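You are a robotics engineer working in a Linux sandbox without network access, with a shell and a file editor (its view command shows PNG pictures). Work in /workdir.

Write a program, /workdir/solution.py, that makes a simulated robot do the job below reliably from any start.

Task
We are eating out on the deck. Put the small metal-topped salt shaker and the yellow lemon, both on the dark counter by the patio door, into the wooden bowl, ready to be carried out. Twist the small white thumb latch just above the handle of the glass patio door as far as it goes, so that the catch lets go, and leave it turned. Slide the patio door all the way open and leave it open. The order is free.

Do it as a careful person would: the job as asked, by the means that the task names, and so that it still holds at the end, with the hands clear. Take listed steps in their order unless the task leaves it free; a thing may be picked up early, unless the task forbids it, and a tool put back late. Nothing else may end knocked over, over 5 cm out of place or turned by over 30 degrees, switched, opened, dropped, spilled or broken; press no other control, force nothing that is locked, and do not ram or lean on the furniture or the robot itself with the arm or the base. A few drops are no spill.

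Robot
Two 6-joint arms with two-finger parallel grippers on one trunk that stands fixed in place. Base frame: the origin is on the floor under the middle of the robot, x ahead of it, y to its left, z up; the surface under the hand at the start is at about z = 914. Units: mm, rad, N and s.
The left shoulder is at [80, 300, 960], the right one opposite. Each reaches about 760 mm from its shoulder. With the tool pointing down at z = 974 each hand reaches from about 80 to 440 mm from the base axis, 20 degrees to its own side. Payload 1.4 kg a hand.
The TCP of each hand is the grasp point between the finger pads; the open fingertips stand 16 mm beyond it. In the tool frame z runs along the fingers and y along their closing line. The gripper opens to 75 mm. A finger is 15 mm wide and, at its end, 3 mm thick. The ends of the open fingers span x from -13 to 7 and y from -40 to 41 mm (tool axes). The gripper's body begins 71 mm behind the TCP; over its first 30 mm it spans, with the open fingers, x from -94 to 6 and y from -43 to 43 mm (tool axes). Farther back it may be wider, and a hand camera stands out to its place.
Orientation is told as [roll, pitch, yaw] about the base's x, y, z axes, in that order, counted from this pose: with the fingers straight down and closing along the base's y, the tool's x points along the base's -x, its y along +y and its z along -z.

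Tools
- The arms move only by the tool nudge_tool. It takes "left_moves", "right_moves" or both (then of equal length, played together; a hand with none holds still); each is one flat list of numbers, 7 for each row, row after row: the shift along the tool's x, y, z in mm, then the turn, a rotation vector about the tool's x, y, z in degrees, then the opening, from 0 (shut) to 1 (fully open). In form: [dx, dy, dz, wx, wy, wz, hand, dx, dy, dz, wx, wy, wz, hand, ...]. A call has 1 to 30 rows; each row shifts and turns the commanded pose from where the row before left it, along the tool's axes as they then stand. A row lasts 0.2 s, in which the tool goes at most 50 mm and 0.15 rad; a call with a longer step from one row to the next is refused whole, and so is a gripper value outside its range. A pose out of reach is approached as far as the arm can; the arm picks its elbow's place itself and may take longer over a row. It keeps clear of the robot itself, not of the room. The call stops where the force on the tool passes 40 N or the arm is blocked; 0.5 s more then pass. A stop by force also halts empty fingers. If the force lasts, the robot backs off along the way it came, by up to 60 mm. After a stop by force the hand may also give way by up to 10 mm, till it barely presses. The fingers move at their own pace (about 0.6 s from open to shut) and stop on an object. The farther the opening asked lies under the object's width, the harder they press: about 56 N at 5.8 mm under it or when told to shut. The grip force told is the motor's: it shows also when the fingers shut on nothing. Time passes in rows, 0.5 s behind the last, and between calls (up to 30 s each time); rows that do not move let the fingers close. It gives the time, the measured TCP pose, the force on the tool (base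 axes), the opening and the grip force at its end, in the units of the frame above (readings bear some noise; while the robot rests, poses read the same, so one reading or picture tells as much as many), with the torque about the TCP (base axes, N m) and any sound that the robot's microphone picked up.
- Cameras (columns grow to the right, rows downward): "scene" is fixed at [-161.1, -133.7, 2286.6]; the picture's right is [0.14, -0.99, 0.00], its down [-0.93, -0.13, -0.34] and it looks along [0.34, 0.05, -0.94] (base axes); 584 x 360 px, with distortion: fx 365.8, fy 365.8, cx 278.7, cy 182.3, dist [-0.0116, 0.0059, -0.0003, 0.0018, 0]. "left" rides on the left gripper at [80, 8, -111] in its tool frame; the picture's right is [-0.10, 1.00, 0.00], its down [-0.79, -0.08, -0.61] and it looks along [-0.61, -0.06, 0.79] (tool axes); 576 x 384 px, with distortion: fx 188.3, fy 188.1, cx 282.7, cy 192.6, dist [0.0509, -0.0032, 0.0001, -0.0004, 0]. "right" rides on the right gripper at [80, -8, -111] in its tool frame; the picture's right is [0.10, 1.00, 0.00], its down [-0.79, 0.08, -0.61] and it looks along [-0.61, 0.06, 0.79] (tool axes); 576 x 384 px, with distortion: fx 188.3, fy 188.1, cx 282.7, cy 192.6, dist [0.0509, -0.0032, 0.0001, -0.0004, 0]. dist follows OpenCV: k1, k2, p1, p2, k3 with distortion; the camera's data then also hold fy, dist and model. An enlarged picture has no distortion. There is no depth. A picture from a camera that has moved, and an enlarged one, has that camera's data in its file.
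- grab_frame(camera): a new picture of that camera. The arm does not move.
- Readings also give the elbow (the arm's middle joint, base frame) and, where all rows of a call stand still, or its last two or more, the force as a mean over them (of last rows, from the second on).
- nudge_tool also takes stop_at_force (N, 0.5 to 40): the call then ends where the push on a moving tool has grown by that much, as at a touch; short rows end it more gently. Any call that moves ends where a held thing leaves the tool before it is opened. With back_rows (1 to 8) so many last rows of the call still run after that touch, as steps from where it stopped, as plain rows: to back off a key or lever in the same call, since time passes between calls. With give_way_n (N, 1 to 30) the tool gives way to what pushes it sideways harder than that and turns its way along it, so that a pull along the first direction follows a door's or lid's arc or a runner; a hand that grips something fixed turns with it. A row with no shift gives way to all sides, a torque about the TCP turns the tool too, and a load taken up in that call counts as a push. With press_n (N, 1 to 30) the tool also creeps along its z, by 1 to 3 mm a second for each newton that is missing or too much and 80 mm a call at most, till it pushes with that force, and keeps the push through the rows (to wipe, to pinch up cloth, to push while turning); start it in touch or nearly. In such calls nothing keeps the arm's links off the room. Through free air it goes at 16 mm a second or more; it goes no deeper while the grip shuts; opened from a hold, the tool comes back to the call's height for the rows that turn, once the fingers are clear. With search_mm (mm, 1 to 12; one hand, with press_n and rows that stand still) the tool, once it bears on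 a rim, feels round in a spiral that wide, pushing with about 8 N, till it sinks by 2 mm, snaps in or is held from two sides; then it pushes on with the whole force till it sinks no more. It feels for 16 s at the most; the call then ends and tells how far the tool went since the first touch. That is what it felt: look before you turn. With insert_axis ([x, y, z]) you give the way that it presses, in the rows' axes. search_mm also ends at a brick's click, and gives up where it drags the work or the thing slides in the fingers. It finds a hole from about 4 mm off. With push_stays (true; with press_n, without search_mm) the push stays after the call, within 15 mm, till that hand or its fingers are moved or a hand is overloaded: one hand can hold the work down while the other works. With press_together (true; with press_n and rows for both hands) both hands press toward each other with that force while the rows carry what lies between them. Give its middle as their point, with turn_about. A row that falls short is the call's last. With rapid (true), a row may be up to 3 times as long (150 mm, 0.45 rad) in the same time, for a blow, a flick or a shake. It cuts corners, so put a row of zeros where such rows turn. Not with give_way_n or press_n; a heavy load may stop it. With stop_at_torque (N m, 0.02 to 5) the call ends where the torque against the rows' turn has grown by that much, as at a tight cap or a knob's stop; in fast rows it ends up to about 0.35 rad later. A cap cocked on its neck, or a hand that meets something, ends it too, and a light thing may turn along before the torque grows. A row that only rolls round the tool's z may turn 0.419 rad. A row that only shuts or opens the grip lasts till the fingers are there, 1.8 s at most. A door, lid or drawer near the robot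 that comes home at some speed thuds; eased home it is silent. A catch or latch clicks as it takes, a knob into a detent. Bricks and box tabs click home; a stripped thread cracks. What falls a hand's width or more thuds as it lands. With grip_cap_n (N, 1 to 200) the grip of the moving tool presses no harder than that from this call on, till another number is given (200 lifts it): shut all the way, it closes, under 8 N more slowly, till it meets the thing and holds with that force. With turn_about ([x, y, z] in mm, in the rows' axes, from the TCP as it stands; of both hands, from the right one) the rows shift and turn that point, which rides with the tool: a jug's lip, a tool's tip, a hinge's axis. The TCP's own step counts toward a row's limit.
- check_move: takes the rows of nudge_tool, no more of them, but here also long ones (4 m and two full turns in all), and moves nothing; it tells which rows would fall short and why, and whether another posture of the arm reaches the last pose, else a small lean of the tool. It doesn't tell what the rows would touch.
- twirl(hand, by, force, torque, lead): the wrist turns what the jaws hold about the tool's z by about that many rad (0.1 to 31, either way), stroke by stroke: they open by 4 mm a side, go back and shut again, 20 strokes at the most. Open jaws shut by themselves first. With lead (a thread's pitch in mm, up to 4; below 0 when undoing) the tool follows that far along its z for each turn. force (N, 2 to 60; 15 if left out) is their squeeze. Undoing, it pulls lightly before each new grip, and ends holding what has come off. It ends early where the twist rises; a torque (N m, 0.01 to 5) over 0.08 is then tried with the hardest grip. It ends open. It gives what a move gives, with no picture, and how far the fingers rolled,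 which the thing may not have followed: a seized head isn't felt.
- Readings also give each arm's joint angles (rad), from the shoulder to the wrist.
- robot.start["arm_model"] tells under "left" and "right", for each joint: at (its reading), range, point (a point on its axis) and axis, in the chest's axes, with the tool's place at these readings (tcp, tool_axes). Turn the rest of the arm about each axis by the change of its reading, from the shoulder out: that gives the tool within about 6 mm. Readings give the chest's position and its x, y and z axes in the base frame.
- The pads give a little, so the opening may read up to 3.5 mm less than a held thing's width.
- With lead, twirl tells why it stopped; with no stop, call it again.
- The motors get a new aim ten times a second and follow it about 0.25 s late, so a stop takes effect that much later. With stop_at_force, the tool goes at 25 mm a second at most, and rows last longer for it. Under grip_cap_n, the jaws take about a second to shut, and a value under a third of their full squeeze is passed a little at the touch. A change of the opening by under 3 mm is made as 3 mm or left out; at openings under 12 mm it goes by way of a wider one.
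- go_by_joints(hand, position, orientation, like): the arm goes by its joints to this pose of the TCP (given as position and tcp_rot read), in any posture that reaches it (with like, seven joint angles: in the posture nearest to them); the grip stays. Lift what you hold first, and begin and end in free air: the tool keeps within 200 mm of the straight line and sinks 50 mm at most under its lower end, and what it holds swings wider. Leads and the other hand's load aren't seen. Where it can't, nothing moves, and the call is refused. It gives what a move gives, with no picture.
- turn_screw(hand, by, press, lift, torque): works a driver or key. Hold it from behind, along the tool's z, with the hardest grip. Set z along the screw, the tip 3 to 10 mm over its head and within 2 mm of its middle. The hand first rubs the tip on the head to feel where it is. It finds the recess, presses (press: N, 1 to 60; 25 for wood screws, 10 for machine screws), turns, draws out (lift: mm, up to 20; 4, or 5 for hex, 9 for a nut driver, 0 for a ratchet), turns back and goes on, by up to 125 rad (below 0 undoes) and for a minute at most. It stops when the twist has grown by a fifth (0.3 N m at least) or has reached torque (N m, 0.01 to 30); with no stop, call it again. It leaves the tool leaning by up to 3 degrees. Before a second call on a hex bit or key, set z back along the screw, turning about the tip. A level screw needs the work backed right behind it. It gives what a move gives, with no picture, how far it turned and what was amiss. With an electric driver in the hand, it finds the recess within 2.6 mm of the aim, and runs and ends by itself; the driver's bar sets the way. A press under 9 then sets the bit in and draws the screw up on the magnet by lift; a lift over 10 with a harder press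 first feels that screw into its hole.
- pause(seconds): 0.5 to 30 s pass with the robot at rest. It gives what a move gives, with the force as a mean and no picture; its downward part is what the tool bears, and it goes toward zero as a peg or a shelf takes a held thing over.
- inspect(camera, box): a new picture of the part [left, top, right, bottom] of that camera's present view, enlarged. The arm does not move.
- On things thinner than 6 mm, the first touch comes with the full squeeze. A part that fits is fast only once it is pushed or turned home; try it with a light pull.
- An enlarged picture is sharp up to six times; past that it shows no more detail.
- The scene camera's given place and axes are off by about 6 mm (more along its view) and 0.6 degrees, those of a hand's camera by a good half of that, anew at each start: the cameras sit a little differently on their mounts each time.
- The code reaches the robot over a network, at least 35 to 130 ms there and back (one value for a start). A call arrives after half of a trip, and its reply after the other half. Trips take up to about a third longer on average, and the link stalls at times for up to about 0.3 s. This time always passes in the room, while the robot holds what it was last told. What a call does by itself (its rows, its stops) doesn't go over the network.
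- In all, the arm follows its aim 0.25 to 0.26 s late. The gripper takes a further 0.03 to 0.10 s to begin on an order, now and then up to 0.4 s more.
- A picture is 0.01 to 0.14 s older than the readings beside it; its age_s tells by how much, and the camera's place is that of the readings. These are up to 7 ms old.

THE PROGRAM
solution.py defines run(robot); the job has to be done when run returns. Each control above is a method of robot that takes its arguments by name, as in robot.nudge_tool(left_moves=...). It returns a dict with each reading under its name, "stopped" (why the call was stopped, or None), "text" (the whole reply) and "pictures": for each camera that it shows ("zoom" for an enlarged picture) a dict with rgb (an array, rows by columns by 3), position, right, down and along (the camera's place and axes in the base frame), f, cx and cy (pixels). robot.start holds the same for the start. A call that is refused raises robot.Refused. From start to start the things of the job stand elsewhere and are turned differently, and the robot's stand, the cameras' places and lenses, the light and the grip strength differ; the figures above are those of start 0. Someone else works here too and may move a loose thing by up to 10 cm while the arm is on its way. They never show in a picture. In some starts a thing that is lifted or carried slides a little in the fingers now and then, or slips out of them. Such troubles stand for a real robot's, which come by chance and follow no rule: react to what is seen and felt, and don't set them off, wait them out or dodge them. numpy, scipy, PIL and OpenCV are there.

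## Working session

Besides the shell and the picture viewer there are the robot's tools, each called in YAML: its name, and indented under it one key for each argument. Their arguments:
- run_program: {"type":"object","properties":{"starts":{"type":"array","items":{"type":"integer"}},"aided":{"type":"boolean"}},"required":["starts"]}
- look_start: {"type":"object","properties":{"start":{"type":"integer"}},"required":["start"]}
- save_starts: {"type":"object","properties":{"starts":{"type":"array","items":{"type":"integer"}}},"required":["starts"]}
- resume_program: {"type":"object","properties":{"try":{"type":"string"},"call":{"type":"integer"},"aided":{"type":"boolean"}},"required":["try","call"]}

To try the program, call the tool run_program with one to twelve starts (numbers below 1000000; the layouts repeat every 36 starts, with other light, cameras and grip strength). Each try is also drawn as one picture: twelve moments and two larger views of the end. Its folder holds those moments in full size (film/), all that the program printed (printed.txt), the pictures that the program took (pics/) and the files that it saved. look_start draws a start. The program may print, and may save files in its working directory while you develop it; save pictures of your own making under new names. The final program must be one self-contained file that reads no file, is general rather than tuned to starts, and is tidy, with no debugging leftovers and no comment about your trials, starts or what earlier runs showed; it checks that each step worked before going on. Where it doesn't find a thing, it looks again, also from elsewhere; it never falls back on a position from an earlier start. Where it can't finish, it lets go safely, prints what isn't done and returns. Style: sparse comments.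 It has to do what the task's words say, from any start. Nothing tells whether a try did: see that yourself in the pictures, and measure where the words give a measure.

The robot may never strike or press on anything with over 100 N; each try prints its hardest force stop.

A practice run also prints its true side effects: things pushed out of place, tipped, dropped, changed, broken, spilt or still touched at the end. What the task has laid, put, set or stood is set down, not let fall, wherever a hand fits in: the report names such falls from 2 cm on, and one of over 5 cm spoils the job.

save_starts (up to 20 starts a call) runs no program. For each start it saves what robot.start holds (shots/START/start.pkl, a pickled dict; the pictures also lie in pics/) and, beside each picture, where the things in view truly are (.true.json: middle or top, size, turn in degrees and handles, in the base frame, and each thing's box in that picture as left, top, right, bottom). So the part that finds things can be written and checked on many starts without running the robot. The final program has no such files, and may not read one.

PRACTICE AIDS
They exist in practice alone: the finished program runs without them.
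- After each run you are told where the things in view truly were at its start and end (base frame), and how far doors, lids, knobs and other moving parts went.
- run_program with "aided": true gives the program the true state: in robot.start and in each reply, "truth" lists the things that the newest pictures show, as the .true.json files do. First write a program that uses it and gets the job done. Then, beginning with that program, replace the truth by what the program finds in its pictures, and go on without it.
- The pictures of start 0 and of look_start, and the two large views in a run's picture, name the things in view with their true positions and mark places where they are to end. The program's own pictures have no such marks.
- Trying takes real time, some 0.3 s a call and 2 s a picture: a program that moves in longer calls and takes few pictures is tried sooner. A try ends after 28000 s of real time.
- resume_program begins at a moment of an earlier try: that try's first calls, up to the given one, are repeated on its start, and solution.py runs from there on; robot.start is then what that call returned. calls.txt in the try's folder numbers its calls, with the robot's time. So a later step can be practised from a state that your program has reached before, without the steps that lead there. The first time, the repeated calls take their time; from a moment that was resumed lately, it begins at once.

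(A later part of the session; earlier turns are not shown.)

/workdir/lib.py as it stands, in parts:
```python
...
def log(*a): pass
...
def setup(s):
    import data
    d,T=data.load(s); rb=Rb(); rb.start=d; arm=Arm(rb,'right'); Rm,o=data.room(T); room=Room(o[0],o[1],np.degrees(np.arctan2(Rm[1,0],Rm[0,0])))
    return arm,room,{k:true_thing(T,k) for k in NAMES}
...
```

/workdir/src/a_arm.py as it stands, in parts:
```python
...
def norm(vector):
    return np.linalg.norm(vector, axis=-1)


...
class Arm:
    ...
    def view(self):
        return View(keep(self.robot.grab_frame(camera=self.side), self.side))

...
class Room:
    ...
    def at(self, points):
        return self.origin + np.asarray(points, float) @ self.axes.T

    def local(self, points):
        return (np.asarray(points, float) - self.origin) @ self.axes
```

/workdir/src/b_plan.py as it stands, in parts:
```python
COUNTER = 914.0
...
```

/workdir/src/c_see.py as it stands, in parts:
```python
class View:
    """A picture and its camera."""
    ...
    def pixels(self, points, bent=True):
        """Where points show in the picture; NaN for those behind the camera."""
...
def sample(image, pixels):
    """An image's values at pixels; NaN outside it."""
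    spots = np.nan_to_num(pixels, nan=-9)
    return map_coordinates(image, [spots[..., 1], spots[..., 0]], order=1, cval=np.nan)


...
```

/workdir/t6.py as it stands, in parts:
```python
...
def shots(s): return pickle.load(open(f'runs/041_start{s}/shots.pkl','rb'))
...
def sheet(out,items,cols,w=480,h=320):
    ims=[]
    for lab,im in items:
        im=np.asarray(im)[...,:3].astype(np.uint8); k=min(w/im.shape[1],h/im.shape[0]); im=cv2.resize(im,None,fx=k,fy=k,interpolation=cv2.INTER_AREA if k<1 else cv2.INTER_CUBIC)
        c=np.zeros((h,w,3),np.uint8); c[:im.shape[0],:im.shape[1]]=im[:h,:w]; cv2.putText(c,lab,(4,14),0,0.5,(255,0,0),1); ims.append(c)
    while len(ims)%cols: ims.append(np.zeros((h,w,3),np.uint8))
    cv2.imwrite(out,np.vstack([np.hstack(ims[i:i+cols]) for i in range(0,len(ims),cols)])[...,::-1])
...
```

```bash
cd /workdir && cat src/c_see.py src/c2_things.py
```

```text
class View:
    """A picture and its camera."""

    def __init__(self, picture):
        self.rgb = np.asarray(picture['rgb'], np.float32)[..., :3]
        self.size = np.array(self.rgb.shape[1::-1])
        self.position = np.array(picture['position'], float)
        self.axes = np.array([picture[name] for name in ('right', 'down', 'along')], float)
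        self.focal = np.array([picture['f'], picture.get('fy') or picture['f']], float)
        self.centre = np.array([picture['cx'], picture['cy']], float)
        self.dist = np.array(picture['dist'] if picture.get('dist') is not None else np.zeros(5), float)

    def pixels(self, points, bent=True):
        """Where points show in the picture; NaN for those behind the camera."""
        seen = (points - self.position) @ self.axes.T
        x, y = np.moveaxis(seen[..., :2] / np.where(seen[..., 2:] > 5, seen[..., 2:], np.nan), -1, 0)
        k1, k2, p1, p2, _ = self.dist * bent
        r2 = np.minimum(x * x + y * y, 6)
        bulge = 1 + k1 * r2 + k2 * r2 * r2
        x, y = x * bulge + 2 * p1 * x * y + p2 * (r2 + 2 * x * x), y * bulge + 2 * p2 * x * y + p1 * (r2 + 2 * y * y)
        return np.stack([x, y], -1) * self.focal + self.centre

    def ground(self, pixels, height):
        """The points at a height that these pixels show."""
        matrix = np.array([[self.focal[0], 0, self.centre[0]], [0, self.focal[1], self.centre[1]], [0, 0, 1]])
        flat = cv2.undistortPoints(np.array(pixels, float).reshape(-1, 1, 2), matrix, self.dist)[:, 0]
        rays = np.c_[flat, np.ones(len(flat))] @ self.axes
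        return self.position + rays * (height - self.position[2]) / rays[:, 2:]


def sample(image, pixels):
    """An image's values at pixels; NaN outside it."""
    spots = np.nan_to_num(pixels, nan=-9)
    return map_coordinates(image, [spots[..., 1], spots[..., 0]], order=1, cval=np.nan)


def climb(score, start, steps, rounds):
    """The best parameters near a start, by ever finer grids."""
    grid = np.stack(np.meshgrid(*[np.arange(-2, 3)] * len(start)), -1).reshape(-1, len(start))
    for fineness in 0.6 ** np.arange(rounds):
        tries = start + grid * steps * fineness
        scores = score(tries)
        start = tries[np.argmax(scores)]
    return start, scores.max()


# Edges in the door's frame: two ends, the side that is whiter (or, on the wooden floor, redder).
WHITE_EDGES = [((10, 38, 200), (10, 38, 880), -Y), ((10, 38, 1100), (10, 38, 1700), -Y),
               ((-620, -372, 914), (-330, -372, 914), Y), ((-330, -372, 914), (-40, -372, 914), Y),
               ((-25, -400, 914), (-25, -750, 914), Z), ((-20, -376, 930), (-20, -376, 1380), Y),
               ((-20, -390, 1403), (-20, -500, 1403), Z)]
FLOOR_EDGES = [((-30, -300, 0), (-30, 700, 0), -X), ((-1100, -345, 0), (-60, -345, 0), Y)]


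def find_room(view):
    """The door's frame, from the scene camera's picture."""
    white = view.rgb.min(-1) / np.percentile(view.rgb.min(-1), 88)
    red = (view.rgb[..., 0] - view.rgb[..., 2]) / (view.rgb[..., 0] + 40)

    def scorer(reach, blur):
        def score(poses):
            axes = Rotation.from_euler('z', poses[:, 2:], degrees=True).as_matrix()
            steps = []
            for image, spots, sides in layers:
                more, less = [sample(image, view.pixels(np.einsum('pij,nj->pni', axes, spots + way * reach * sides)
                                                        + poses[:, None] * [1, 1, 0])) for way in (1, -1)]
                steps.append(np.nan_to_num(np.clip((more - less) / 0.3, -1, 1)))
            return np.hstack(steps).mean(-1)

        layers = [(cv2.GaussianBlur(image, (0, 0), blur), np.concatenate([np.linspace(a, b, 14) for a, b, _ in edges]),
                   np.repeat([side for *_, side in edges], 14, axis=0))
                  for image, edges in ((white, WHITE_EDGES), (red, FLOOR_EDGES))]
        return score

    poses = np.stack(np.meshgrid(np.arange(300, 950, 30.0), np.arange(-600, 700, 30.0), np.arange(-70, 71, 4.0)), -1).reshape(-1, 3)
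    rough = np.concatenate([scorer(28, 2.0)(part) for part in np.array_split(poses, 20)])
    fits = [climb(scorer(18, 1.4), pose, [12, 12, 1.5], 2)[0] for pose in poses[np.argsort(-rough)[:12]]]
    pose, score = max((climb(scorer(8, 0.8), pose, [5, 5, 0.6], 4) for pose in fits), key=lambda fit: fit[1])
    return Room(*pose), score


# Outlines as rings: place along the axis, radius. Of the shaker, the salt and the cap show.
RINGS = {'lemon': [(39.5 * np.sin(a), 29 * np.cos(a)**0.85) for a in np.linspace(-1.45, 1.45, 13)],
         'shaker': [(-37, 18.2), (11, 16.8), (32, 16.8), (38, 13.5), (44, 6)],
         'bowl': [(-55, 45), (-42, 60), (-20, 70), (20, 82), (55, 88.3)]}
BLOB = {'lemon': (0, 31), 'shaker': (-8, 20), 'bowl': (20, 80)}


def tint(rgb, kind):
    """How well each pixel's colour fits a kind of thing, from 0 to 1."""
    r, g, b = np.moveaxis(rgb, -1, 0)
    if kind == 'lemon':
        fit = (g - b - 0.9 * np.maximum(r - g, 0) - 12) / (0.35 * r + 25)
    elif kind == 'bowl':
        fit = (0.8 * r - b - 2.5 * np.maximum(g - b - 1.7 * (r - g) - 5, 0) - 5) / (0.2 * r + 12)
    else:
        fit = (np.minimum(g, b) - np.maximum(r - b - 20, 0)) / 200
    return np.clip(fit, 0, 1)


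def outline(view, thing, count=72):
    """Points of a thing on its outline in a picture, their pixels and the outline's outward normals."""
    angles = np.linspace(0, 2 * np.pi, 32, endpoint=False)
    ring = np.c_[np.cos(angles), np.sin(angles)] @ np.linalg.svd(thing.axis[None])[2][1:]
    points = np.concatenate([thing.middle + at * thing.axis + radius * ring for at, radius in RINGS[thing.kind]])
    points = points[(points - view.position) @ view.axes[2] > 20]
    if len(points) < 50:
        raise Failed('it is behind the camera')
    hull = cv2.convexHull(view.pixels(points, bent=False).astype(np.float32), returnPoints=False)[:, 0]
    points = points[np.r_[hull, hull[0]]]
    rays = (points - view.position) / norm(points - view.position)[:, None]
    walked = np.r_[0, np.cumsum(norm(np.diff(rays, axis=0)))]
    points = np.stack([np.interp(np.arange(count) * walked[-1] / count, walked, part) for part in points.T], -1)
    pixels = view.pixels(points)
    along = np.roll(pixels, -1, 0) - np.roll(pixels, 1, 0)
    return points, pixels, along[:, ::-1] * [1, -1] / norm(along)[:, None]


def fit_thing(view, image, thing, loose):
    """Draw a thing's outline onto the edges in a picture; its height may change by about `loose`."""
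    height = thing.middle[2]
    for reach in np.array([1, 1, 0.6, 0.4, 0.25, 0.15, 0.15]) * (0.5 * BLOB[thing.kind][1] + 4):
        points, pixels, normals = outline(view, thing)
        scale = view.focal[0] / norm(thing.middle - view.position)
        edge = max(1.2, 1.2 * scale)
        offsets = np.linspace(-1, 1, 25) * max(reach * scale, 1.5)
        inside, outside = [sample(image, pixels[:, None] + (offsets + way)[:, None] * normals[:, None]) for way in (-edge, edge)]
        steps = np.nan_to_num((inside - outside) / (0.3 + 0.7 * inside))
        weights = np.maximum(steps * (1 - 0.3 * (offsets / offsets[-1])**2), 1e-3)
        weights = np.maximum(weights - 0.8 * weights.max(1, keepdims=True), 0)
        shifts, trust = weights @ offsets / weights.sum(1), np.clip(steps.max(1) / 0.3 - 0.3, 0, 1)
        motions = [X, Y, Z, np.cross(Z, points - thing.middle) / 40]
        slopes = np.nan_to_num(np.stack([((view.pixels(points + way) - pixels) * normals).sum(-1) for way in motions], -1))
        stay, weights = np.diag([0.02, 0.02, 2 / loose, 0.1 if thing.axis[2] < 0.5 else 99]) * scale, trust
        for _ in range(3):
            change = np.linalg.lstsq(np.vstack([slopes * weights[:, None], stay]),
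                                     np.r_[shifts * weights, stay @ [0, 0, height - thing.middle[2], 0]], rcond=None)[0]
            weights = trust / np.sqrt(1 + ((slopes @ change - shifts) / (0.4 * offsets[-1]))**2)
        thing = Thing(thing.kind, thing.middle + change[:3], turn(change[3] / 40 * Z) @ thing.axis)
    shown = np.isfinite(inside[:, 12] + outside[:, 12])
    return thing, np.clip(steps[:, 9:16].max(1) / 0.5, 0, 1).sum() / max(shown.sum(), 36)


def spot(view, room, expected, within, loose=1.0):
    """The best match for a thing on the counter, so far from where it is expected; and how good it is, from 0 to 1."""
    kind, image = expected.kind, tint(view.rgb, expected.kind)
    lift, radius = BLOB[kind]
    size = radius * view.focal[0] / norm(expected.middle - view.position)
    if kind == 'shaker':
        image = cv2.morphologyEx(image, cv2.MORPH_CLOSE, cv2.getStructuringElement(cv2.MORPH_ELLIPSE, (int(0.6 * size) | 1,) * 2))
    blobs = cv2.blur(image, (int(1.4 * size) | 1,) * 2) - cv2.blur(image, (int(4 * size) | 1,) * 2)
    blobs = cv2.GaussianBlur(blobs, (0, 0), min(0.3 * size, 8))
    rows, columns = np.nonzero((blobs == cv2.dilate(blobs, np.ones((9, 9)))) & (blobs > 0.05))
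    fits = [(expected, 0.0)]
    if not len(rows):
        return fits[0]
    middles = view.ground(np.c_[columns, rows], expected.middle[2] + lift * expected.axis[2]) - lift * expected.axis[2] * Z
    x, y, _ = room.local(middles).T
    near = (norm(middles - expected.middle) < within) & (x > -680) & (x < -20) & (y < -340) & (y > -950)
    middles = list(middles[near][np.argsort(-blobs[rows, columns][near])[:6]]) + [expected.middle]
    turns = [0] if expected.axis[2] > 0.5 else [0, np.pi / 2] if kind == 'lemon' else np.arange(8) * np.pi / 4
    for middle in middles:
        for angle in turns:
            axis = turn(angle * Z) @ expected.axis
            with contextlib.suppress(Failed):
                fits.append(fit_thing(view, image, Thing(kind, middle - lift * axis * [1, 1, 0], axis), loose))
    return max(fits, key=lambda fit: fit[1] * (abs(fit[0].middle[2] - expected.middle[2]) < 45))
```

```bash
cd /workdir && cat src/c3_counter.py src/dbg.py src/x15.py lib.py
```

```text
SURE = {'lemon': 0.8, 'shaker': 0.55, 'bowl': 0.6}
WIDTH = {'lemon': (46, 73), 'shaker': (28, 46)}
GENTLE_GRIP, HARD_GRIP = 22, 200
HOVER = COUNTER + 205


class Counter:
    """The right arm's work at the counter. The things are kept where that hand's camera sees them."""

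    def __init__(self, robot, arm, room):
        self.robot, self.arm, self.room = robot, arm, room
        self.things, self.in_bowl = {}, set()
        self.load = self.grasp = None
        self.width, self.upset = 0.0, False

    def others(self, kind):
        return [thing for thing in self.things.values() if thing.kind != kind]

    def check(self, went):
        """Raise unless the last move went through with the load still in the grip."""
        if self.load and self.arm.opening < self.width - 12:
            kind, self.load, self.upset = self.load.kind, None, True
            raise Failed(f'the {kind} slipped from the fingers')
        if not went:
            raise Failed(f'the hand was stopped: {self.arm.stopped}')

    def go(self, p, R):
        self.check(route(self.arm, self.room, self.things.values(), p, R, self.load))

    def rise(self):
        """Straight up, clear of everything on the counter."""
        arm = self.arm
        steps = np.arange(arm.p[2] + 25, HOVER + 10, 25)
        return arm.through([arm.ik(*within_reach(arm, np.r_[arm.p[:2], z], arm.R)) for z in steps], step=30)

    def hover(self, point):
        x, y, _ = point - self.arm.base
        place = point - np.array([x, y, 0]) / np.hypot(x, y) * np.interp(np.hypot(x, y), [420, 680], [50, 150])
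        self.go(*within_reach(self.arm, np.r_[place[:2], HOVER], tool(np.degrees(np.arctan2(y, x)), 33)))

    def overlook(self):
        """Find the things roughly with the scene camera, swinging the arm out of its way as needed."""
        arm, room = self.arm, self.room
        scene = View(self.robot.start['pictures']['scene'])
        corners = scene.pixels(room.at([[x, y, z] for x in (-640, -80) for y in (-370, -820) for z in (914, 1030)]))
        box = np.clip([np.nanmin(corners, 0), np.nanmax(corners, 0)], 0, scene.size).astype(int).ravel().tolist()
        guesses = [Thing(kind, room.at([-330, -580, COUNTER]), axis) for kind, axis in
                   [('bowl', Z), ('lemon', X), ('shaker', Z)] + [('shaker', X)] * self.upset if kind not in self.in_bowl]
        for guess in guesses:
            guess.middle[2] += guess.height()
        found = {}
        for heading in (10, -100, 35):
            self.check(arm.through([arm.folded(np.degrees(arm.q[0])), arm.folded(room.heading + heading)]))
            view = View(keep(self.robot.inspect(camera='scene', box=box), 'zoom'))
            for guess in guesses:
                found[guess.kind] = max(found.get(guess.kind, (guess, 0)), spot(view, room, guess, 500), key=lambda fit: fit[1])
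            log('overlook', heading, [(k, t.middle.round(), t.axis.round(1), round(s, 2)) for k, (t, s) in found.items()])
            if all(score > SURE[kind] + 0.1 for kind, (_, score) in found.items()):
                break
        self.things.update({kind: thing for kind, (thing, _) in found.items()})

    def glance(self, kind, within, carry_over=False):
        """Find a thing with the hand's camera, and any others in view; gives how far it is from where it was thought."""
        view, old = self.arm.view(), self.things[kind]
        new, score = spot(view, self.room, old, within, loose=40)
        log('glance', kind, new.middle, new.axis.round(2), f'{score:.2f}', new.middle - old.middle)
        if score < SURE[kind]:
            return view, np.inf
        self.things[kind] = new
        for other in self.others(kind):
            if other.kind not in self.in_bowl:
                other.middle[:2] += (new.middle - old.middle)[:2] * carry_over
                other.middle[2] = new.middle[2] - new.height() + other.height()
                seen, score = spot(view, self.room, other, 120, loose=3)
                log('   also', other.kind, seen.middle, f'{score:.2f}', seen.middle - other.middle)
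                if score > SURE[other.kind] + 0.12:
                    self.things[other.kind] = seen
        return view, norm(new.middle - old.middle)

    def seek(self, kind, carry_over=False):
        """Bring the hand over a thing and see it from there; if it isn't there, search the counter."""
        places = [self.room.at([x, y, COUNTER]) for x, y in ((-250, -450), (-250, -620), (-480, -650), (-480, -480))]
        for place in [None] + places:
            if place is not None:
                self.things[kind].middle[:2], carry_over = place[:2], False
            for _ in range(3):
                self.hover(self.things[kind].middle)
                view, moved = self.glance(kind, 220, carry_over)
                carry_over = False
                if moved < 55:
                    return view
                if moved == np.inf:
                    break
        raise Failed(f'the {kind} is nowhere to be seen')

    def look_into_bowl(self, carry_over=False):
        view, bowl = self.seek('bowl', carry_over), self.things['bowl']
        angles = np.linspace(0, 2 * np.pi, 24)
        rim = view.pixels(bowl.middle + np.c_[76 * np.cos(angles), 76 * np.sin(angles), np.full(24, BOWL_RIM / 2)])
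        mouth = cv2.fillPoly(np.zeros(view.rgb.shape[:2]), [np.nan_to_num(rim).astype(np.int32)], 1)
        for thing in self.others('bowl'):
            area = (mouth * (tint(view.rgb, thing.kind) > 0.5)).sum() * (norm(bowl.middle - view.position) / view.focal[0])**2
            log('in bowl', thing.kind, f'{area:.0f}')
            if area < 300:
                self.in_bowl.discard(thing.kind)
                continue
            self.in_bowl.add(thing.kind)
            thing.middle = bowl.middle + (BOWL_FLOOR - BOWL_RIM / 2 + thing.height()) * Z
            self.things[thing.kind], score = spot(view, self.room, thing, 70, loose=3)
            log('   lies', self.things[thing.kind].middle - bowl.middle, self.things[thing.kind].axis.round(2), f'{score:.2f}')
        return view

    def plan(self, kind, like=None, without=None):
        others = [thing for thing in self.others(kind) if thing.kind != without]
        return plan_grasp(self.arm, self.room, self.things[kind], others, like)

    def pick(self, kind):
        arm = self.arm
        p, R, cost = self.plan(kind)
        log('plan', kind, p, f'{cost:.1f}')
        self.go(*drawn_back(arm, p, R, 70))
        if self.glance(kind, 60)[1] > 30:
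            raise Failed(f'the {kind} has moved')
        p, R, cost = self.plan(kind, like=R)
        log('plan', kind, p, f'{cost:.1f}')
        offset = p - self.things[kind].hold()
        self.check(arm.settle(*drawn_back(arm, p, R, 70), tries=1) and arm.settle(*drawn_back(arm, p, R, 34)))
        if self.glance(kind, 40)[1] > 14:
            raise Failed(f'the {kind} has moved')
        p = self.things[kind].hold() + offset
        if abs((p - arm.p) @ arm.R[:, 1] - (p - drawn_back(arm, p, R, 34)[0]) @ R[:, 1]) > 2.5:
            self.check(arm.settle(*drawn_back(arm, p, R, 34)))
        self.check(arm.settle(p, R, tries=2))
        arm.view()
        arm.play(grip=0, hold=6, grip_cap_n=GENTLE_GRIP)
        log('gripped', arm.opening, arm.R.T @ (self.things[kind].middle - arm.p), arm.force)
        if not WIDTH[kind][0] < arm.opening < WIDTH[kind][1]:
            raise Failed(f'the {kind} is not well in the grip')
        thing = self.things.pop(kind)
        self.load = Thing(kind, arm.R.T @ (thing.middle - arm.p) * [1, 0, 1], arm.R.T @ thing.axis)
        self.grasp, self.width, self.standing = (arm.p, arm.R), arm.opening, thing.upright()
        self.spare = thing
        self.check(self.rise())

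    def see_load(self, view):
        """Follow the load if it has slid in the fingers."""
        arm, load = self.arm, self.load
        expected = Thing(load.kind, arm.p + arm.R @ load.middle, arm.R @ load.axis)
        seen, score = fit_thing(view, tint(view.rgb, load.kind), expected, loose=40)
        slid = arm.R.T @ (seen.middle - expected.middle)
        log('load', f'{score:.2f}', slid, arm.opening)
        if score > SURE[load.kind] and 5 < norm(slid) < 35:
            load.middle += slid * [1, 0, 1]

    def lower(self, places, R):
        """Take the load down through these places and let go of it at the last."""
        arm = self.arm
        self.go(*within_reach(arm, np.r_[places[0][:2], max(places[0][2] + 75, HOVER - 15)], R))
        self.check(arm.settle(*within_reach(arm, places[0] + 45 * Z, R), tries=2))
        for place in [*places[:-1], places[-1] - 2 * Z]:
            self.check(arm.settle(*within_reach(arm, place, R), tries=1, step=10))
        arm.view()
        log('down', arm.p - places[-1], arm.force, arm.opening)
        load, self.load = self.load, None
        self.things[load.kind] = Thing(load.kind, arm.p + arm.R @ load.middle, Z if self.standing else np.cross(R[:, 1], Z))
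        self.things[load.kind].axis /= norm(self.things[load.kind].axis)
        arm.play(grip=arm.opening + 12, hold=4)
        self.check(self.rise())
        arm.play(grip=FULL_OPENING, hold=1)

    def put_in_bowl(self):
        self.see_load(self.look_into_bowl())
        inside = [self.things[kind] for kind in self.in_bowl]
        self.lower(*plan_release(self.arm, self.room, self.load, self.standing, self.things['bowl'], inside))

    def step(self, afresh):
        """Do what is next; gives the things that are not yet seen in the bowl."""
        if self.load:
            self.put_in_bowl()
        elif afresh:
            self.overlook()
        self.look_into_bowl(carry_over=afresh)
        wanted = [kind for kind in ('lemon', 'shaker') if kind not in self.in_bowl]
        if wanted:
            kind = wanted[0]
            self.seek(kind)
            if len(wanted) == 2 and self.plan('lemon')[2] > self.plan('lemon', without='shaker')[2] + 7:
                self.seek('shaker')
                self.pick('shaker')
                p, R = plan_parking(self.arm, self.room, self.load, self.grasp, self.others('shaker'))
                self.lower([p + 25 * Z, p], R)
                self.seek(kind)
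            self.pick(kind)
        return wanted

    def fill_bowl(self):
        afresh = True
        for _ in range(12):
            try:
                if not self.step(afresh):
                    return
                afresh = False
            except Failed as trouble:
                print(f'Trying again: {trouble}.')
                log('TROUBLE', trouble)
                if not self.load:
                    self.arm.play(grip=FULL_OPENING, hold=3)
                self.rise()
                afresh = not self.load
        raise Failed('the bowl could not be filled')


import pickle
np.set_printoptions(suppress=True, precision=1, linewidth=200)
LOG, SHOTS, NOW = [], [], [0]
def log(*a): LOG.append(f'{NOW[0]:5.0f} ' + ' '.join(str(x) for x in a))
def keep(reply, cam):
    pic = dict(reply['pictures'][cam]); pic['tag'] = f'{len(SHOTS)} {cam}'; pic['truth'] = {t['name']: t for t in reply.get('truth', [])}
    SHOTS.append(pic); log('pic', pic['tag']); return pic
_read = Arm.read
def _timed(self, reply):
    _read(self, reply); NOW[0] = reply['t']
    if self.stopped: log('STOP', self.side, self.stopped[:90])
Arm.read = _timed
def run(robot):
    try: job(robot)
    finally:
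        open('log.txt', 'w').write('\n'.join(LOG) + '\n'); pickle.dump(SHOTS, open('shots.pkl', 'wb'))
        print('t', NOW[0], 'stops', sum('STOP' in l for l in LOG))
def job(robot):
    room, score = find_room(View(robot.start['pictures']['scene']))
    log('room', room.origin, room.heading, score)
    right = Arm(robot, 'right')
    right.through([right.q + 1.5 * UP])
    Counter(robot, right, room).fill_bowl()
import glob
exec(''.join(open(f'/workdir/src/{n}.py').read() for n in ['a_arm','b_plan','c_see','c2_things']))
np.set_printoptions(suppress=True, precision=1, linewidth=200)
NAMES={'lemon':'lemon','shaker':'salt shaker','bowl':'wooden bowl'}
def true_thing(T,k):
    t=T[NAMES[k]]; a=np.radians(t['yaw'])
    return Thing(k,t['centre'],[np.cos(a),np.sin(a),0] if k=='lemon' else Z)
def draw(im,view,th,col,k=1):
    try: _,u,n=outline(view,th)
    except Failed: return
    for p in u:
        if np.isfinite(p).all() and abs(p).max()<5000: cv2.circle(im,(int((p[0]+.5)*k),int((p[1]+.5)*k)),1,col,-1)

def log(*a): pass
class Rb: pass
def setup(s):
    import data
    d,T=data.load(s); rb=Rb(); rb.start=d; arm=Arm(rb,'right'); Rm,o=data.room(T); room=Room(o[0],o[1],np.degrees(np.arctan2(Rm[1,0],Rm[0,0])))
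    return arm,room,{k:true_thing(T,k) for k in NAMES}
LAYOUTS=[0,1,2,3,4,5,8,9,10,11,12,13,14,17,18,19,21,22,24,25,26,27,28,29,30,31,33,35,52]
```

```bash
cd /workdir && cat src/d_door.py src/x7.py; cat t14.py t12.py t2.py sh.py t6.py data.py
```

```text
LATCH_PIVOT, LATCH_HOLD = np.array([0, 0, 1140.0]), np.array([0, 0, 1122.0])
BAR = np.array([-49.0, 35.0, 980.0])
TRAVEL = 740.0
STEADY_LEAD = 0.16
FLEX = 0.37
BAR_DEPTH = 18.0


def swing_to(arm, p, R, **options):
    """Go to a pose by way of the drawn-in posture."""
    q = arm.ik(p, R)
    return arm.through([arm.folded(np.degrees(arm.q[0])), arm.folded(np.degrees(q[0])), q], **options)


def turn_latch(arm, room):
    R = tool(room.heading, 90)
    swing_to(arm, room.at(LATCH_HOLD - 110 * X), R, grip=29)
    arm.sync()
    arm.line(room.at(LATCH_HOLD - 40 * X))
    arm.play(hold=12, press_n=4)
    log('touch', room.local(arm.p), arm.force, arm.stopped)
    arm.line(arm.p - 2 * room.into)
    arm.play(grip=0, hold=4)
    width = arm.opening
    p0, R0 = arm.aim
    pivot = p0 + (LATCH_PIVOT - LATCH_HOLD)
    start = arm.R

    def rolled(angle):
        Q = turn(-np.radians(angle) * room.into)
        return pivot + Q @ (p0 - pivot), Q @ R0

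    arm.play([rolled(a) for a in range(4, 61, 4)])
    log('latch', width, np.degrees(turn_between(start, arm.R)), arm.torque, 'click' in arm.text, arm.stopped)
    arm.play([rolled(56), rolled(53)])
    arm.play(grip=29, hold=3)
    arm.line(arm.aim[0] - 90 * room.into)
    arm.through([arm.folded(np.degrees(arm.q[0]))])


def bar_pose(room, bar, slant):
    R = tool(room.heading + slant, 90)
    return bar + BAR_DEPTH * R[..., 2], R


def slant_of(arm, room):
    z = room.axes.T @ arm.R[:, 2]
    return np.degrees(np.arctan2(z[1], z[0]))


def best_slant(arm, room, bar, side):
    """The hand's slant to the door that lines it up best with the slide, so that the soft wrist bears little."""
    beside_jamb = side > 0 and room.local(bar)[1] < 150
    slants = side * np.arange(30.0, 48.0 if beside_jamb else 71.0)
    worth = abs(slants)
    for ahead in (0, 80):
        q = arm.ik(*bar_pose(room, bar + ahead * room.along, slants))
        worth = worth - 60 * np.maximum(1.1 - np.nan_to_num(q[:, 2]), 0) - 1000 * np.maximum(abs(q[:, 4] + 0.05) - 1.42, 0)
    return slants[np.argmax(worth)]


def take_bar(arm, room, bar, slant):
    """With the fingers round the bar, turn the hand to a slant and grip; gives the bar's place as felt."""
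    start = slant_of(arm, room)
    arm.play(grip=44, hold=3)
    arm.line(*bar_pose(room, bar, start))
    arm.play([bar_pose(room, bar, s) for s in np.linspace(start, slant, int(abs(slant - start) / 6) + 2)[1:]])
    arm.sync()
    arm.play(grip=0, hold=4)
    log('bar', slant, arm.opening, room.local(arm.p), room.local(arm.aim[0]), slant_of(arm, room).round())
    if not 10 < arm.opening < 24:
        raise Failed('the handle is not in the grip')
    across = arm.R[:, 1] * [1, 1, 0]
    return bar + across * ((arm.p - bar) @ across)


def heave(arm, room, bar, side, need):
    """Move the door on by a finger's width.

    The arm can keep up only STEADY_LEAD at its first joint. Leaning across the track spares that joint;
    where this isn't enough, the door gets a short tug instead of a steady pull."""
    outward = (bar - arm.base) * [1, 1, 0]
    outward /= norm(outward)

    def felt(force):
        return np.hypot(0.92 * abs(force @ outward) + 10, 0.92 * np.cross(outward, force)[2] + 1.5)

    def posture(force):
        p = arm.p + FLEX * (force + arm.force) @ room.along * room.along
        q = arm.ik(np.r_[p[:2], BAR[2]], tool(room.heading + slant_of(arm, room), 90))
        return np.clip((q if np.isfinite(q).all() else arm.q) + give @ force, LOW + 0.01, HIGH - 0.01)

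    give = arm.give(arm.q, bar)
    ways = [room.along + side * across * room.into for across in np.arange(0.15, 0.66, 0.05)]
    for way in ways:
        if (need + 2.5) * give[0] @ way < STEADY_LEAD + 0.01 and felt((need + 2.5) * way) < 38.5:
            heave.info = f'glide k{abs(way @ room.into):.2f}'
            return arm.through([posture((need + 2.5) * way)], step=22, hold=2)
    way = ways[0]
    steady = posture(way * min(need, (STEADY_LEAD - 0.01) / (give[0] @ way)))
    peak = max(pull for pull in np.arange(20, min(need + 9, 39), 0.5) if felt(pull * way) < 42)
    heave.info = f'tug {peak:.1f}'
    ramp = arm.joint_path(arm.ik(*arm.aim), steady, 25)
    return arm.play(ramp + [arm.fk(q) for q in [steady] * 2 + [posture(peak * way)] * 3 + [steady]], rapid=True)


def slide(arm, room, bar, side, until, need):
    """Lead the gripped handle along its track, pulling (side -1) or pushing (side 1), while this grip serves."""
    held = arm.R.T @ (bar - arm.p)
    first = place = room.local(bar)[1]
    idle = 0
    while place < until and idle < (3 if place > BAR[1] + TRAVEL - 30 else 10):
        off = abs(slant_of(arm, room) - best_slant(arm, room, bar, side))
        if place > first + 40 and (off > 12 or abs(arm.q[4]) > 1.48 or arm.q[2] < 0.6):
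            break
        if not heave(arm, room, bar, side, need):
            why = arm.stopped
            arm.sync()
        else:
            why = ''
        if arm.opening < 8:
            raise Failed('the handle slipped from the grip')
        bar = arm.p + arm.R @ held + FLEX * (arm.force @ room.along) * room.along
        moved, place = room.local(bar)[1] - place, room.local(bar)[1]
        log(f'{place:.0f} s{slant_of(arm, room):.0f} need{need:.1f} {heave.info} d{moved:.1f}', (room.axes.T @ arm.force).round(), arm.opening, why[11:50])
        idle = idle + 1 if moved < 3 else 0
        need = min(need + np.interp(moved, [2, 8, 16, 30], [2, 0.3, 0, -1.5]), 34)
    for _ in range(2):
        arm.through([arm.q], step=25)
    return bar, need - 2 * idle, idle >= 3


def work_door(arm, room, bar, until, need):
    """Take the handle with one hand and move it so far along the track, or until it goes no farther."""
    p, R = bar_pose(room, bar, 0)
    swing_to(arm, p - 110 * room.into, R, grip=44)
    arm.sync()
    arm.line(p, step=12)
    middle, stuck = room.local(arm.base)[1] + 10, False
    while not stuck and room.local(bar)[1] < until:
        side = 1 if room.local(bar)[1] > middle - 15 else -1
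        bar = take_bar(arm, room, bar, 0)
        bar = take_bar(arm, room, bar, best_slant(arm, room, bar, side))
        bar, need, stuck = slide(arm, room, bar, side, until if side > 0 else middle, need)
    log('end', room.local(bar))
    arm.play(grip=44, hold=3)
    arm.line(arm.aim[0] - 60 * arm.aim[1][:, 2])
    arm.line(arm.aim[0] - 60 * room.into)
    arm.through([arm.folded(np.degrees(arm.q[0]))])
    return bar, need


def open_door(left, right, room):
    bar, need = room.at(BAR), 19.0
    if norm((bar - left.base)[:2]) > 675:
        reach = room.local(left.base)
        bar, need = work_door(right, room, bar, reach[1] - np.sqrt(660**2 - (BAR[0] - reach[0])**2), need)
        right.through([right.folded(-20)])
    work_door(left, room, bar, np.inf, need)


np.set_printoptions(suppress=True, precision=1, linewidth=200)
LOG=[]
def log(*a): LOG.append(' '.join(str(x) for x in a))
def true_room(robot):
    T = {t['name']: t for t in robot.start['truth']}
    D = T['patio door']; ay = np.array(D['axis']); h = np.degrees(np.arctan2(-ay[0], ay[1]))
    o = np.array(D['handles'][0]) - turn(np.radians(h) * Z) @ [-49, 35, 990]
    return Room(o[0], o[1], h), T
def run(robot):
    try: job(robot)
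    finally: open('log.txt','w').write('\n'.join(LOG)); print(len(LOG), 'lines', sum('blocked' in l for l in LOG), 'blocked', sum('force on' in l for l in LOG), 'force', sum(l[:3] == 'bar' for l in LOG), 'grips', LOG[-1])
def job(robot):
    room, T = true_room(robot)
    left, right = Arm(robot, 'left'), Arm(robot, 'right')
    for arm in (right, left):
        az = np.degrees(arm.q[0])
        arm.line(arm.p + [0, 0, 1080 - arm.p[2]], tool(az, 35, np.degrees(arm.q[5])))
    arm = right if right.reaches(room.at(LATCH_HOLD), tool(room.heading, 90)) else left
    turn_latch(arm, room)
    open_door(left, right, room)
from lib import *
from t6 import shots,sheet,S
import time
def ridge(rgb):
    g=np.log(rgb.mean(-1)+20)
    return abs(cv2.GaussianBlur(g,(0,0),0.7)-cv2.medianBlur(cv2.GaussianBlur(g,(0,0),0.7),5))
def ridge2(rgb):
    g=cv2.GaussianBlur(np.log(rgb.mean(-1)+20),(0,0),0.6); k=np.ones((5,5),np.uint8)
    return cv2.morphologyEx(g,cv2.MORPH_CLOSE,k)-cv2.morphologyEx(g,cv2.MORPH_OPEN,k)
it=[]
for s in [0,2,9,17,27,33,37,26]:
    d=shots(s); p=[p for p in d['shots'] if p['tag']=='counter'][0]; v=View(p); t=d['shots'][-1]['truth']['tumbler']; u=v.pixels(np.array(t['centre'])).astype(int)
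    box=np.s_[max(u[1]-80,0):u[1]+80,u[0]-80:u[0]+80]
    it+=[(str(s),v.rgb[box]),('',np.repeat(np.clip(ridge2(v.rgb)[box]*900,0,255)[...,None],3,-1))]
sheet('v/a.png',it,4,400,400)
from lib import *
import pickle,re,sys
from t6 import sheet
def cases(run):
    d=pickle.load(open(f'runs/{run}/shots.pkl','rb')); L=open(f'runs/{run}/log.txt').read().split('\n')
    o=[float(x) for x in re.findall(r'-?\d+\.?\d*(?:e-?\d+)?',L[0])[1:5]]; room=Room(o[0],o[1],o[3]); out=[]
    for l in L:
        w=l.split()
        if len(w)>2 and w[1]=='pic': i=int(w[2])
        if len(w)>2 and w[1]=='glance':
            v=[float(x) for x in re.findall(r'-?\d+\.?\d*',l[l.index('['):])]
            out.append((i,d[i],room,Thing(w[2],np.array(v[:3])-v[7:10],np.array(v[3:6])/norm(np.array(v[3:6])))))
    return out,d
if __name__=='__main__':
  it=[]
  for run,idx in [('042_start0',[2,3,4,9,10,11]),('042_start21',[3,4]),('042_start2',[2,3,4,9,10,11]),('042_start37',[3,4,10,11])]:
    for i,p,room,old in cases(run)[0]:
        if i not in idx: continue
        v=View(p); th,sc=spot(v,room,old,60,loose=40); K=4
        print(run,i,th.kind,th.middle,f'{sc:.2f} d{norm(th.middle-v.position):.0f}')
        im=cv2.resize(p['rgb'],None,fx=K,fy=K,interpolation=cv2.INTER_CUBIC); draw(im,v,th,(255,0,0),K); u=(v.pixels(th.middle)*K).astype(int)
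        it.append((f'{run[9:]} {i}',im[max(u[1]-240,0):u[1]+240,max(u[0]-160,0):u[0]+160]))
  sheet('v/a.png',it,6,320,480)
from lib import *
import time
def ang(arm,p,R):
    z=R[:,2]; o=p-arm.base
    return f"t{np.degrees(np.arccos(-z[2])):2.0f} h{(np.degrees(np.arctan2(z[1],z[0])-np.arctan2(o[1],o[0]))+180)%360-180:3.0f} sl{np.degrees(np.arcsin(R[2,1])):3.0f}"
def desc(arm,room,t,others,p,R,cost):
    b=hand_balls(arm,75); rg=room_gap(room,914,b,p,R)
    return f"c{cost:5.1f} skew{np.degrees(np.arcsin(abs(R[:,1]@t.axis))):3.0f} {ang(arm,p,R)} fl{rg[0]:3.0f} cr{rg[1]:4.0f} gap{gap(others,b,p,R):3.0f}"
if __name__=='__main__':
  for s in LAYOUTS:
    arm,room,th=setup(s); t0=time.time(); out=f'{s:2d}'; inside=[]
    for n,w in (('lemon',57),('shaker',38)):
        o=[v for k,v in th.items() if k!=n]
        p,R,c=plan_grasp(arm,room,th[n],o); out+=' | '+desc(arm,room,th[n],o,p,R,c)[:200 if n=='lemon' else 22]
        load=Thing(n,R.T@(th[n].middle-p),R.T@th[n].axis); arm.opening=w
        ps,R=plan_release(arm,room,load,n=='shaker',th['bowl'],inside); m=ps[-1]+R@load.middle; a=R@load.axis
        hb=hand_balls(arm,w+10)
        out+=f" > {ang(arm,ps[-1],R)} off{norm((m-th['bowl'].middle)[:2]):2.0f} z{m[2]:.0f} pitch{np.degrees(np.arcsin(a[2]*.99999)):3.0f} gaps"+''.join(f"{gap([th['bowl'],*inside],hb,*within_reach(arm,q,R)):3.0f}" for q in ps[[0,-1]])
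        a=a*[1,1,0]; th[n]=Thing(n,m,a/norm(a)); inside=[th[n]]
    print(out, '%.1fs'%(time.time()-t0))
import sys,pickle
from t6 import sheet
d=pickle.load(open(f'runs/{sys.argv[1]}/shots.pkl','rb'))
idx=eval(sys.argv[2]) if len(sys.argv)>2 else range(min(len(d),16))
sheet(sys.argv[3] if len(sys.argv)>3 else 'v/a.png',[(d[i]['tag'],d[i]['rgb']) for i in idx if i<len(d)],4,420,280)
import pickle,sys,cv2,numpy as np,glob
def shots(s): return pickle.load(open(f'runs/041_start{s}/shots.pkl','rb'))
S=[0,2,4,9,10,17,18,26,27,33,37]
def sheet(out,items,cols,w=480,h=320):
    ims=[]
    for lab,im in items:
        im=np.asarray(im)[...,:3].astype(np.uint8); k=min(w/im.shape[1],h/im.shape[0]); im=cv2.resize(im,None,fx=k,fy=k,interpolation=cv2.INTER_AREA if k<1 else cv2.INTER_CUBIC)
        c=np.zeros((h,w,3),np.uint8); c[:im.shape[0],:im.shape[1]]=im[:h,:w]; cv2.putText(c,lab,(4,14),0,0.5,(255,0,0),1); ims.append(c)
    while len(ims)%cols: ims.append(np.zeros((h,w,3),np.uint8))
    cv2.imwrite(out,np.vstack([np.hstack(ims[i:i+cols]) for i in range(0,len(ims),cols)])[...,::-1])
if __name__=='__main__':
    tags=sys.argv[2].split(','); ss=[int(x) for x in sys.argv[3].split(',')] if len(sys.argv)>3 else S
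    it=[(f'{s} {p["tag"]} {p["rgb"].shape[:2]}',p['rgb']) for s in ss for p in shots(s)['shots'] if p['tag'] in tags]
    sheet(sys.argv[1],it,4)
import json,os,pickle,numpy as np,cv2
np.set_printoptions(suppress=True,precision=2,linewidth=170)
def starts(): return sorted(int(x) for x in os.listdir('shots') if os.path.exists(f'shots/{x}/start.pkl'))
def load(s):
    d=pickle.load(open(f'shots/{s}/start.pkl','rb')); T={}
    for c in ('left','right','scene'):
        for x in json.load(open(f'shots/{s}/pics/000_{c}.true.json'))['things']: T[x['name']]=x
    return d,T
def room(T):
    D=T['patio door']; ay=np.array(D['axis']); ay/=np.linalg.norm(ay); ax=np.array([ay[1],-ay[0],0])
    R=np.c_[ax,ay,[0,0,1]]; o=np.array(D['handles'][0])-R@[-49,35,990]
    return R,o
def proj(c,P):
    d=np.asarray(P,float)-c['position']; z=d@c['along']; x=d@c['right']/z; y=d@c['down']/z
    if 'dist' in c:
        k1,k2,p1,p2,k3=c['dist']; r2=x*x+y*y; s=1+k1*r2+k2*r2*r2
        x,y=x*s+2*p1*x*y+p2*(r2+2*x*x), y*s+p1*(r2+2*y*y)+2*p2*x*y
    return np.stack([c['cx']+c['f']*x,c['cy']+c.get('fy',c['f'])*y],-1)
def loadpic(path):
    c=json.load(open(path[:-4]+'.json'))
    for k in ('position','right','down','along'): c[k]=np.array(c[k])
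    c['rgb']=cv2.imread(path)[:,:,::-1].copy(); return c
def rect(c,P):
    uv=proj(c,P).astype(np.float32); h,w=c['rgb'].shape[:2]
    ok=(uv[...,0]>=0)&(uv[...,0]<w-1)&(uv[...,1]>=0)&(uv[...,1]<h-1)&((P-c['position'])@c['along']>0)
    return cv2.remap(c['rgb'],uv[...,0],uv[...,1],cv2.INTER_LINEAR),ok
def ticks(im,us,vs,step):
    im=im.copy()
    for i,u in enumerate(us):
        if abs(u/step-round(u/step))<1e-6: cv2.line(im,(i,0),(i,8),(255,0,0),1); cv2.putText(im,str(int(u)),(i-14,20),0,0.35,(255,0,0),1)
    for i,u in enumerate(vs):
        if abs(u/step-round(u/step))<1e-6: cv2.line(im,(0,i),(8,i),(255,0,0),1); cv2.putText(im,str(int(u)),(10,i+4),0,0.35,(255,0,0),1)
    return im
```

```bash
cd /workdir && cat > t15.py <<'E'
from lib import *
from t6 import shots,sheet,S
import time,pickle,data
def find_glass(view, room):
    grey = cv2.GaussianBlur(np.log(view.rgb.mean(-1) + 20), (0, 0), 0.6)
    lines = np.subtract(*[cv2.morphologyEx(grey, how, np.ones((5, 5))) for how in (cv2.MORPH_CLOSE, cv2.MORPH_OPEN)])
    lines = cv2.GaussianBlur(np.minimum(lines / np.percentile(lines, PC), 1), (0, 0), 0.8)
    ring = np.c_[np.cos(np.arange(32) * np.pi / 16), np.sin(np.arange(32) * np.pi / 16), np.zeros(32)]
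    def score(spots):
        tops = room.at(np.c_[spots, np.full(len(spots), COUNTER + 92)])[:, None]
        on, inside, outside = [sample(lines, view.pixels(tops + radius * ring)) for radius in (39, 31, 47)]
        return np.nan_to_num(on - (inside + outside) / 2).mean(-1)
    spots = np.stack(np.meshgrid(np.arange(-620, -60, 4.0), np.arange(-950, -400, 4.0)), -1).reshape(-1, 2)
    sc=score(spots); b=spots[np.argmax(sc)]
    return room.at([*b,COUNTER+46]), sc.max(), sc[norm(spots-b)>45].max()
for PC in (90,96):
  for s in S:
    d=shots(s); p=[p for p in d['shots'] if p['tag']=='counter'][0]; v=View(p); t=d['shots'][-1]['truth']['tumbler']
    arm,room,th=setup(s); t0=time.time()
    m,a,b=find_glass(v,room); print(s,v.size,m-t['centre'],f'{a:.2f} {b:.2f} {time.time()-t0:.1f}s', room.local(t['centre']))
E
python3 t15.py
```

```text
0 [584 359] [-4.  6.  0.] 0.31 0.21 0.2s [-320. -724.  960.]
2 [584 359] [ 86. 142.   0.] 0.32 0.21 0.2s [-350. -756.  960.]
4 [584 359] [-180. -149.    0.] 0.18 0.18 0.2s [-320. -797.  960.]
9 [584 359] [ 92. 230.   0.] 0.29 0.27 0.2s [-348. -756.  960.]
10 [584 359] [-36. 168.   0.] 0.48 0.21 0.2s [-320. -810.  960.]
17 [584 359] [-83.48 207.2    0.  ] 0.40 0.20 0.2s [-395.48 -755.55  960.  ]
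18 [584 359] [ 24. 264.   0.] 0.21 0.17 0.2s [-320. -810.  960.]
26 [584 359] [ 37. 162.   0.] 0.41 0.25 0.2s [-373. -756.  960.]
27 [584 359] [-16. 112.   0.] 0.24 0.23 0.2s [-320. -806.  960.]
33 [584 359] [ 71. 126.   0.] 0.37 0.20 0.2s [-367. -756.  960.]
37 [584 359] [ -8. -66.   0.] 0.23 0.21 0.2s [-360. -756.  960.]
0 [584 359] [-4.  6.  0.] 0.45 0.18 0.2s [-320. -724.  960.]
2 [584 359] [-2.  2.  0.] 0.29 0.26 0.2s [-350. -756.  960.]
4 [584 359] [-4.  7.  0.] 0.16 0.14 0.2s [-320. -797.  960.]
9 [584 359] [4. 6. 0.] 0.35 0.28 0.2s [-348. -756.  960.]
10 [584 359] [-36. 168.   0.] 0.42 0.23 0.1s [-320. -810.  960.]
17 [584 359] [-83.48 207.2    0.  ] 0.37 0.22 0.2s [-395.48 -755.55  960.  ]
18 [584 359] [4. 4. 0.] 0.23 0.18 0.2s [-320. -810.  960.]
26 [584 359] [ 41. 162.   0.] 0.29 0.26 0.2s [-373. -756.  960.]
27 [584 359] [ 16. -60.   0.] 0.21 0.19 0.2s [-320. -806.  960.]
33 [584 359] [ 71. 126.   0.] 0.33 0.31 0.2s [-367. -756.  960.]
37 [584 359] [ -8. -66.   0.] 0.27 0.22 0.2s [-360. -756.  960.]
```

```bash
cd /workdir && cat > t15.py <<'E'
from lib import *
from t6 import shots,sheet,S
import time,pickle,data
def find_glass(view, room, things):
    grey = cv2.GaussianBlur(np.log(view.rgb.mean(-1) + 20), (0, 0), 0.6)
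    lines = np.subtract(*[cv2.morphologyEx(grey, how, np.ones((5, 5))) for how in (cv2.MORPH_CLOSE, cv2.MORPH_OPEN)])
    lines = cv2.GaussianBlur(lines, (0, 0), 0.7)+E
    ring = np.c_[np.cos(np.arange(32) * np.pi / 16), np.sin(np.arange(32) * np.pi / 16), np.zeros(32)]
    spots = room.at(np.stack(np.meshgrid(np.arange(-620, -60, 3.0), np.arange(-950, -400, 3.0), COUNTER + 92), -1).reshape(-1, 3))
    spots=spots[np.all([norm((spots-t.middle)[:,:2])>(120 if t.kind=='bowl' else 60) for t in things],axis=0)]
    on, inside, outside = [sample(lines, view.pixels(spots[:,None] + radius * ring)) for radius in (39, 39-W, 39+W)]
    sc=np.nan_to_num(np.clip(1-np.maximum(inside,outside)/on,LO,0.5)).mean(-1)
    b=spots[np.argmax(sc)]
    return b-46*Z, sc.max(), sc[norm(spots-b)>45].max()
for E,W,LO in ((0.02,7,-0.2),(0.02,7,0),(0.05,7,0),(0.02,10,0),(0.005,7,0)):
  print(E,W,LO)
  for s in S:
    d=shots(s); p=[p for p in d['shots'] if p['tag']=='counter'][0]; v=View(p); t=d['shots'][-1]['truth']['tumbler']
    arm,room,th=setup(s); t0=time.time()
    m,a,b=find_glass(v,room,th.values()); print(f'{s}:{norm(m-t["centre"]):.0f} {a:.2f}/{b:.2f}',end=' | ')
  print()
E
python3 t15.py
```

```text
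0.02 7 -0.2
0:9 0.38/0.12 | 2:1 0.30/0.11 | 4:6 0.18/0.15 | 9:8 0.27/0.13 | 10:9 0.14/0.09 | 17:21 0.17/0.12 | 18:5 0.23/0.10 | 26:15 0.18/0.12 | 27:45 0.12/0.11 | 33:12 0.26/0.23 | 37:65 0.21/0.14 | 
0.02 7 0
0:9 0.39/0.19 | 2:1 0.34/0.17 | 4:6 0.24/0.20 | 9:8 0.31/0.20 | 10:9 0.22/0.15 | 17:21 0.22/0.19 | 18:5 0.29/0.17 | 26:15 0.25/0.19 | 27:48 0.19/0.19 | 33:12 0.31/0.27 | 37:65 0.26/0.22 | 
0.05 7 0
0:9 0.38/0.17 | 2:1 0.33/0.16 | 4:6 0.21/0.15 | 9:8 0.29/0.18 | 10:9 0.20/0.12 | 17:21 0.21/0.17 | 18:5 0.26/0.14 | 26:15 0.23/0.15 | 27:48 0.18/0.16 | 33:12 0.28/0.23 | 37:65 0.24/0.21 | 
0.02 10 0
0:9 0.43/0.21 | 2:1 0.34/0.23 | 4:6 0.31/0.20 | 9:8 0.35/0.23 | 10:9 0.29/0.19 | 17:20 0.25/0.22 | 18:5 0.31/0.19 | 26:13 0.28/0.20 | 27:132 0.26/0.25 | 33:12 0.34/0.28 | 37:65 0.28/0.24 | 
0.005 7 0
0:9 0.40/0.21 | 2:1 0.34/0.19 | 4:6 0.26/0.23 | 9:8 0.32/0.21 | 10:9 0.22/0.17 | 17:21 0.23/0.21 | 18:5 0.30/0.19 | 26:15 0.26/0.22 | 27:132 0.20/0.20 | 33:12 0.32/0.29 | 37:65 0.27/0.23 | 
```

```bash
cd /workdir && cat > t16.py <<'E'
from lib import *
from t6 import shots,sheet,S
it=[]
ring = np.c_[np.cos(np.arange(32) * np.pi / 16), np.sin(np.arange(32) * np.pi / 16), np.zeros(32)]
for s in [0,4,17,27,37,10]:
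    d=shots(s); p=[p for p in d['shots'] if p['tag']=='counter'][0]; v=View(p); t=d['shots'][-1]['truth']['tumbler']; c=np.array(t['centre']); u=v.pixels(c).astype(int)
    K=4; im=cv2.resize(np.clip(v.rgb*1.5,0,255).astype(np.uint8),None,fx=K,fy=K,interpolation=cv2.INTER_CUBIC)
    for z,r in ((46,39),(-46,33)):
        for q in v.pixels(c+z*Z+r*ring[::2]): cv2.circle(im,(int((q[0]+.5)*K),int((q[1]+.5)*K)),1,(255,0,0),-1)
    it+=[(str(s),im[max(u[1]-60,0)*K:(u[1]+60)*K,(u[0]-60)*K:(u[0]+60)*K])]
sheet('v/a.png',it,3,420,420)
E
python3 t16.py
```

```text
(no output)
```

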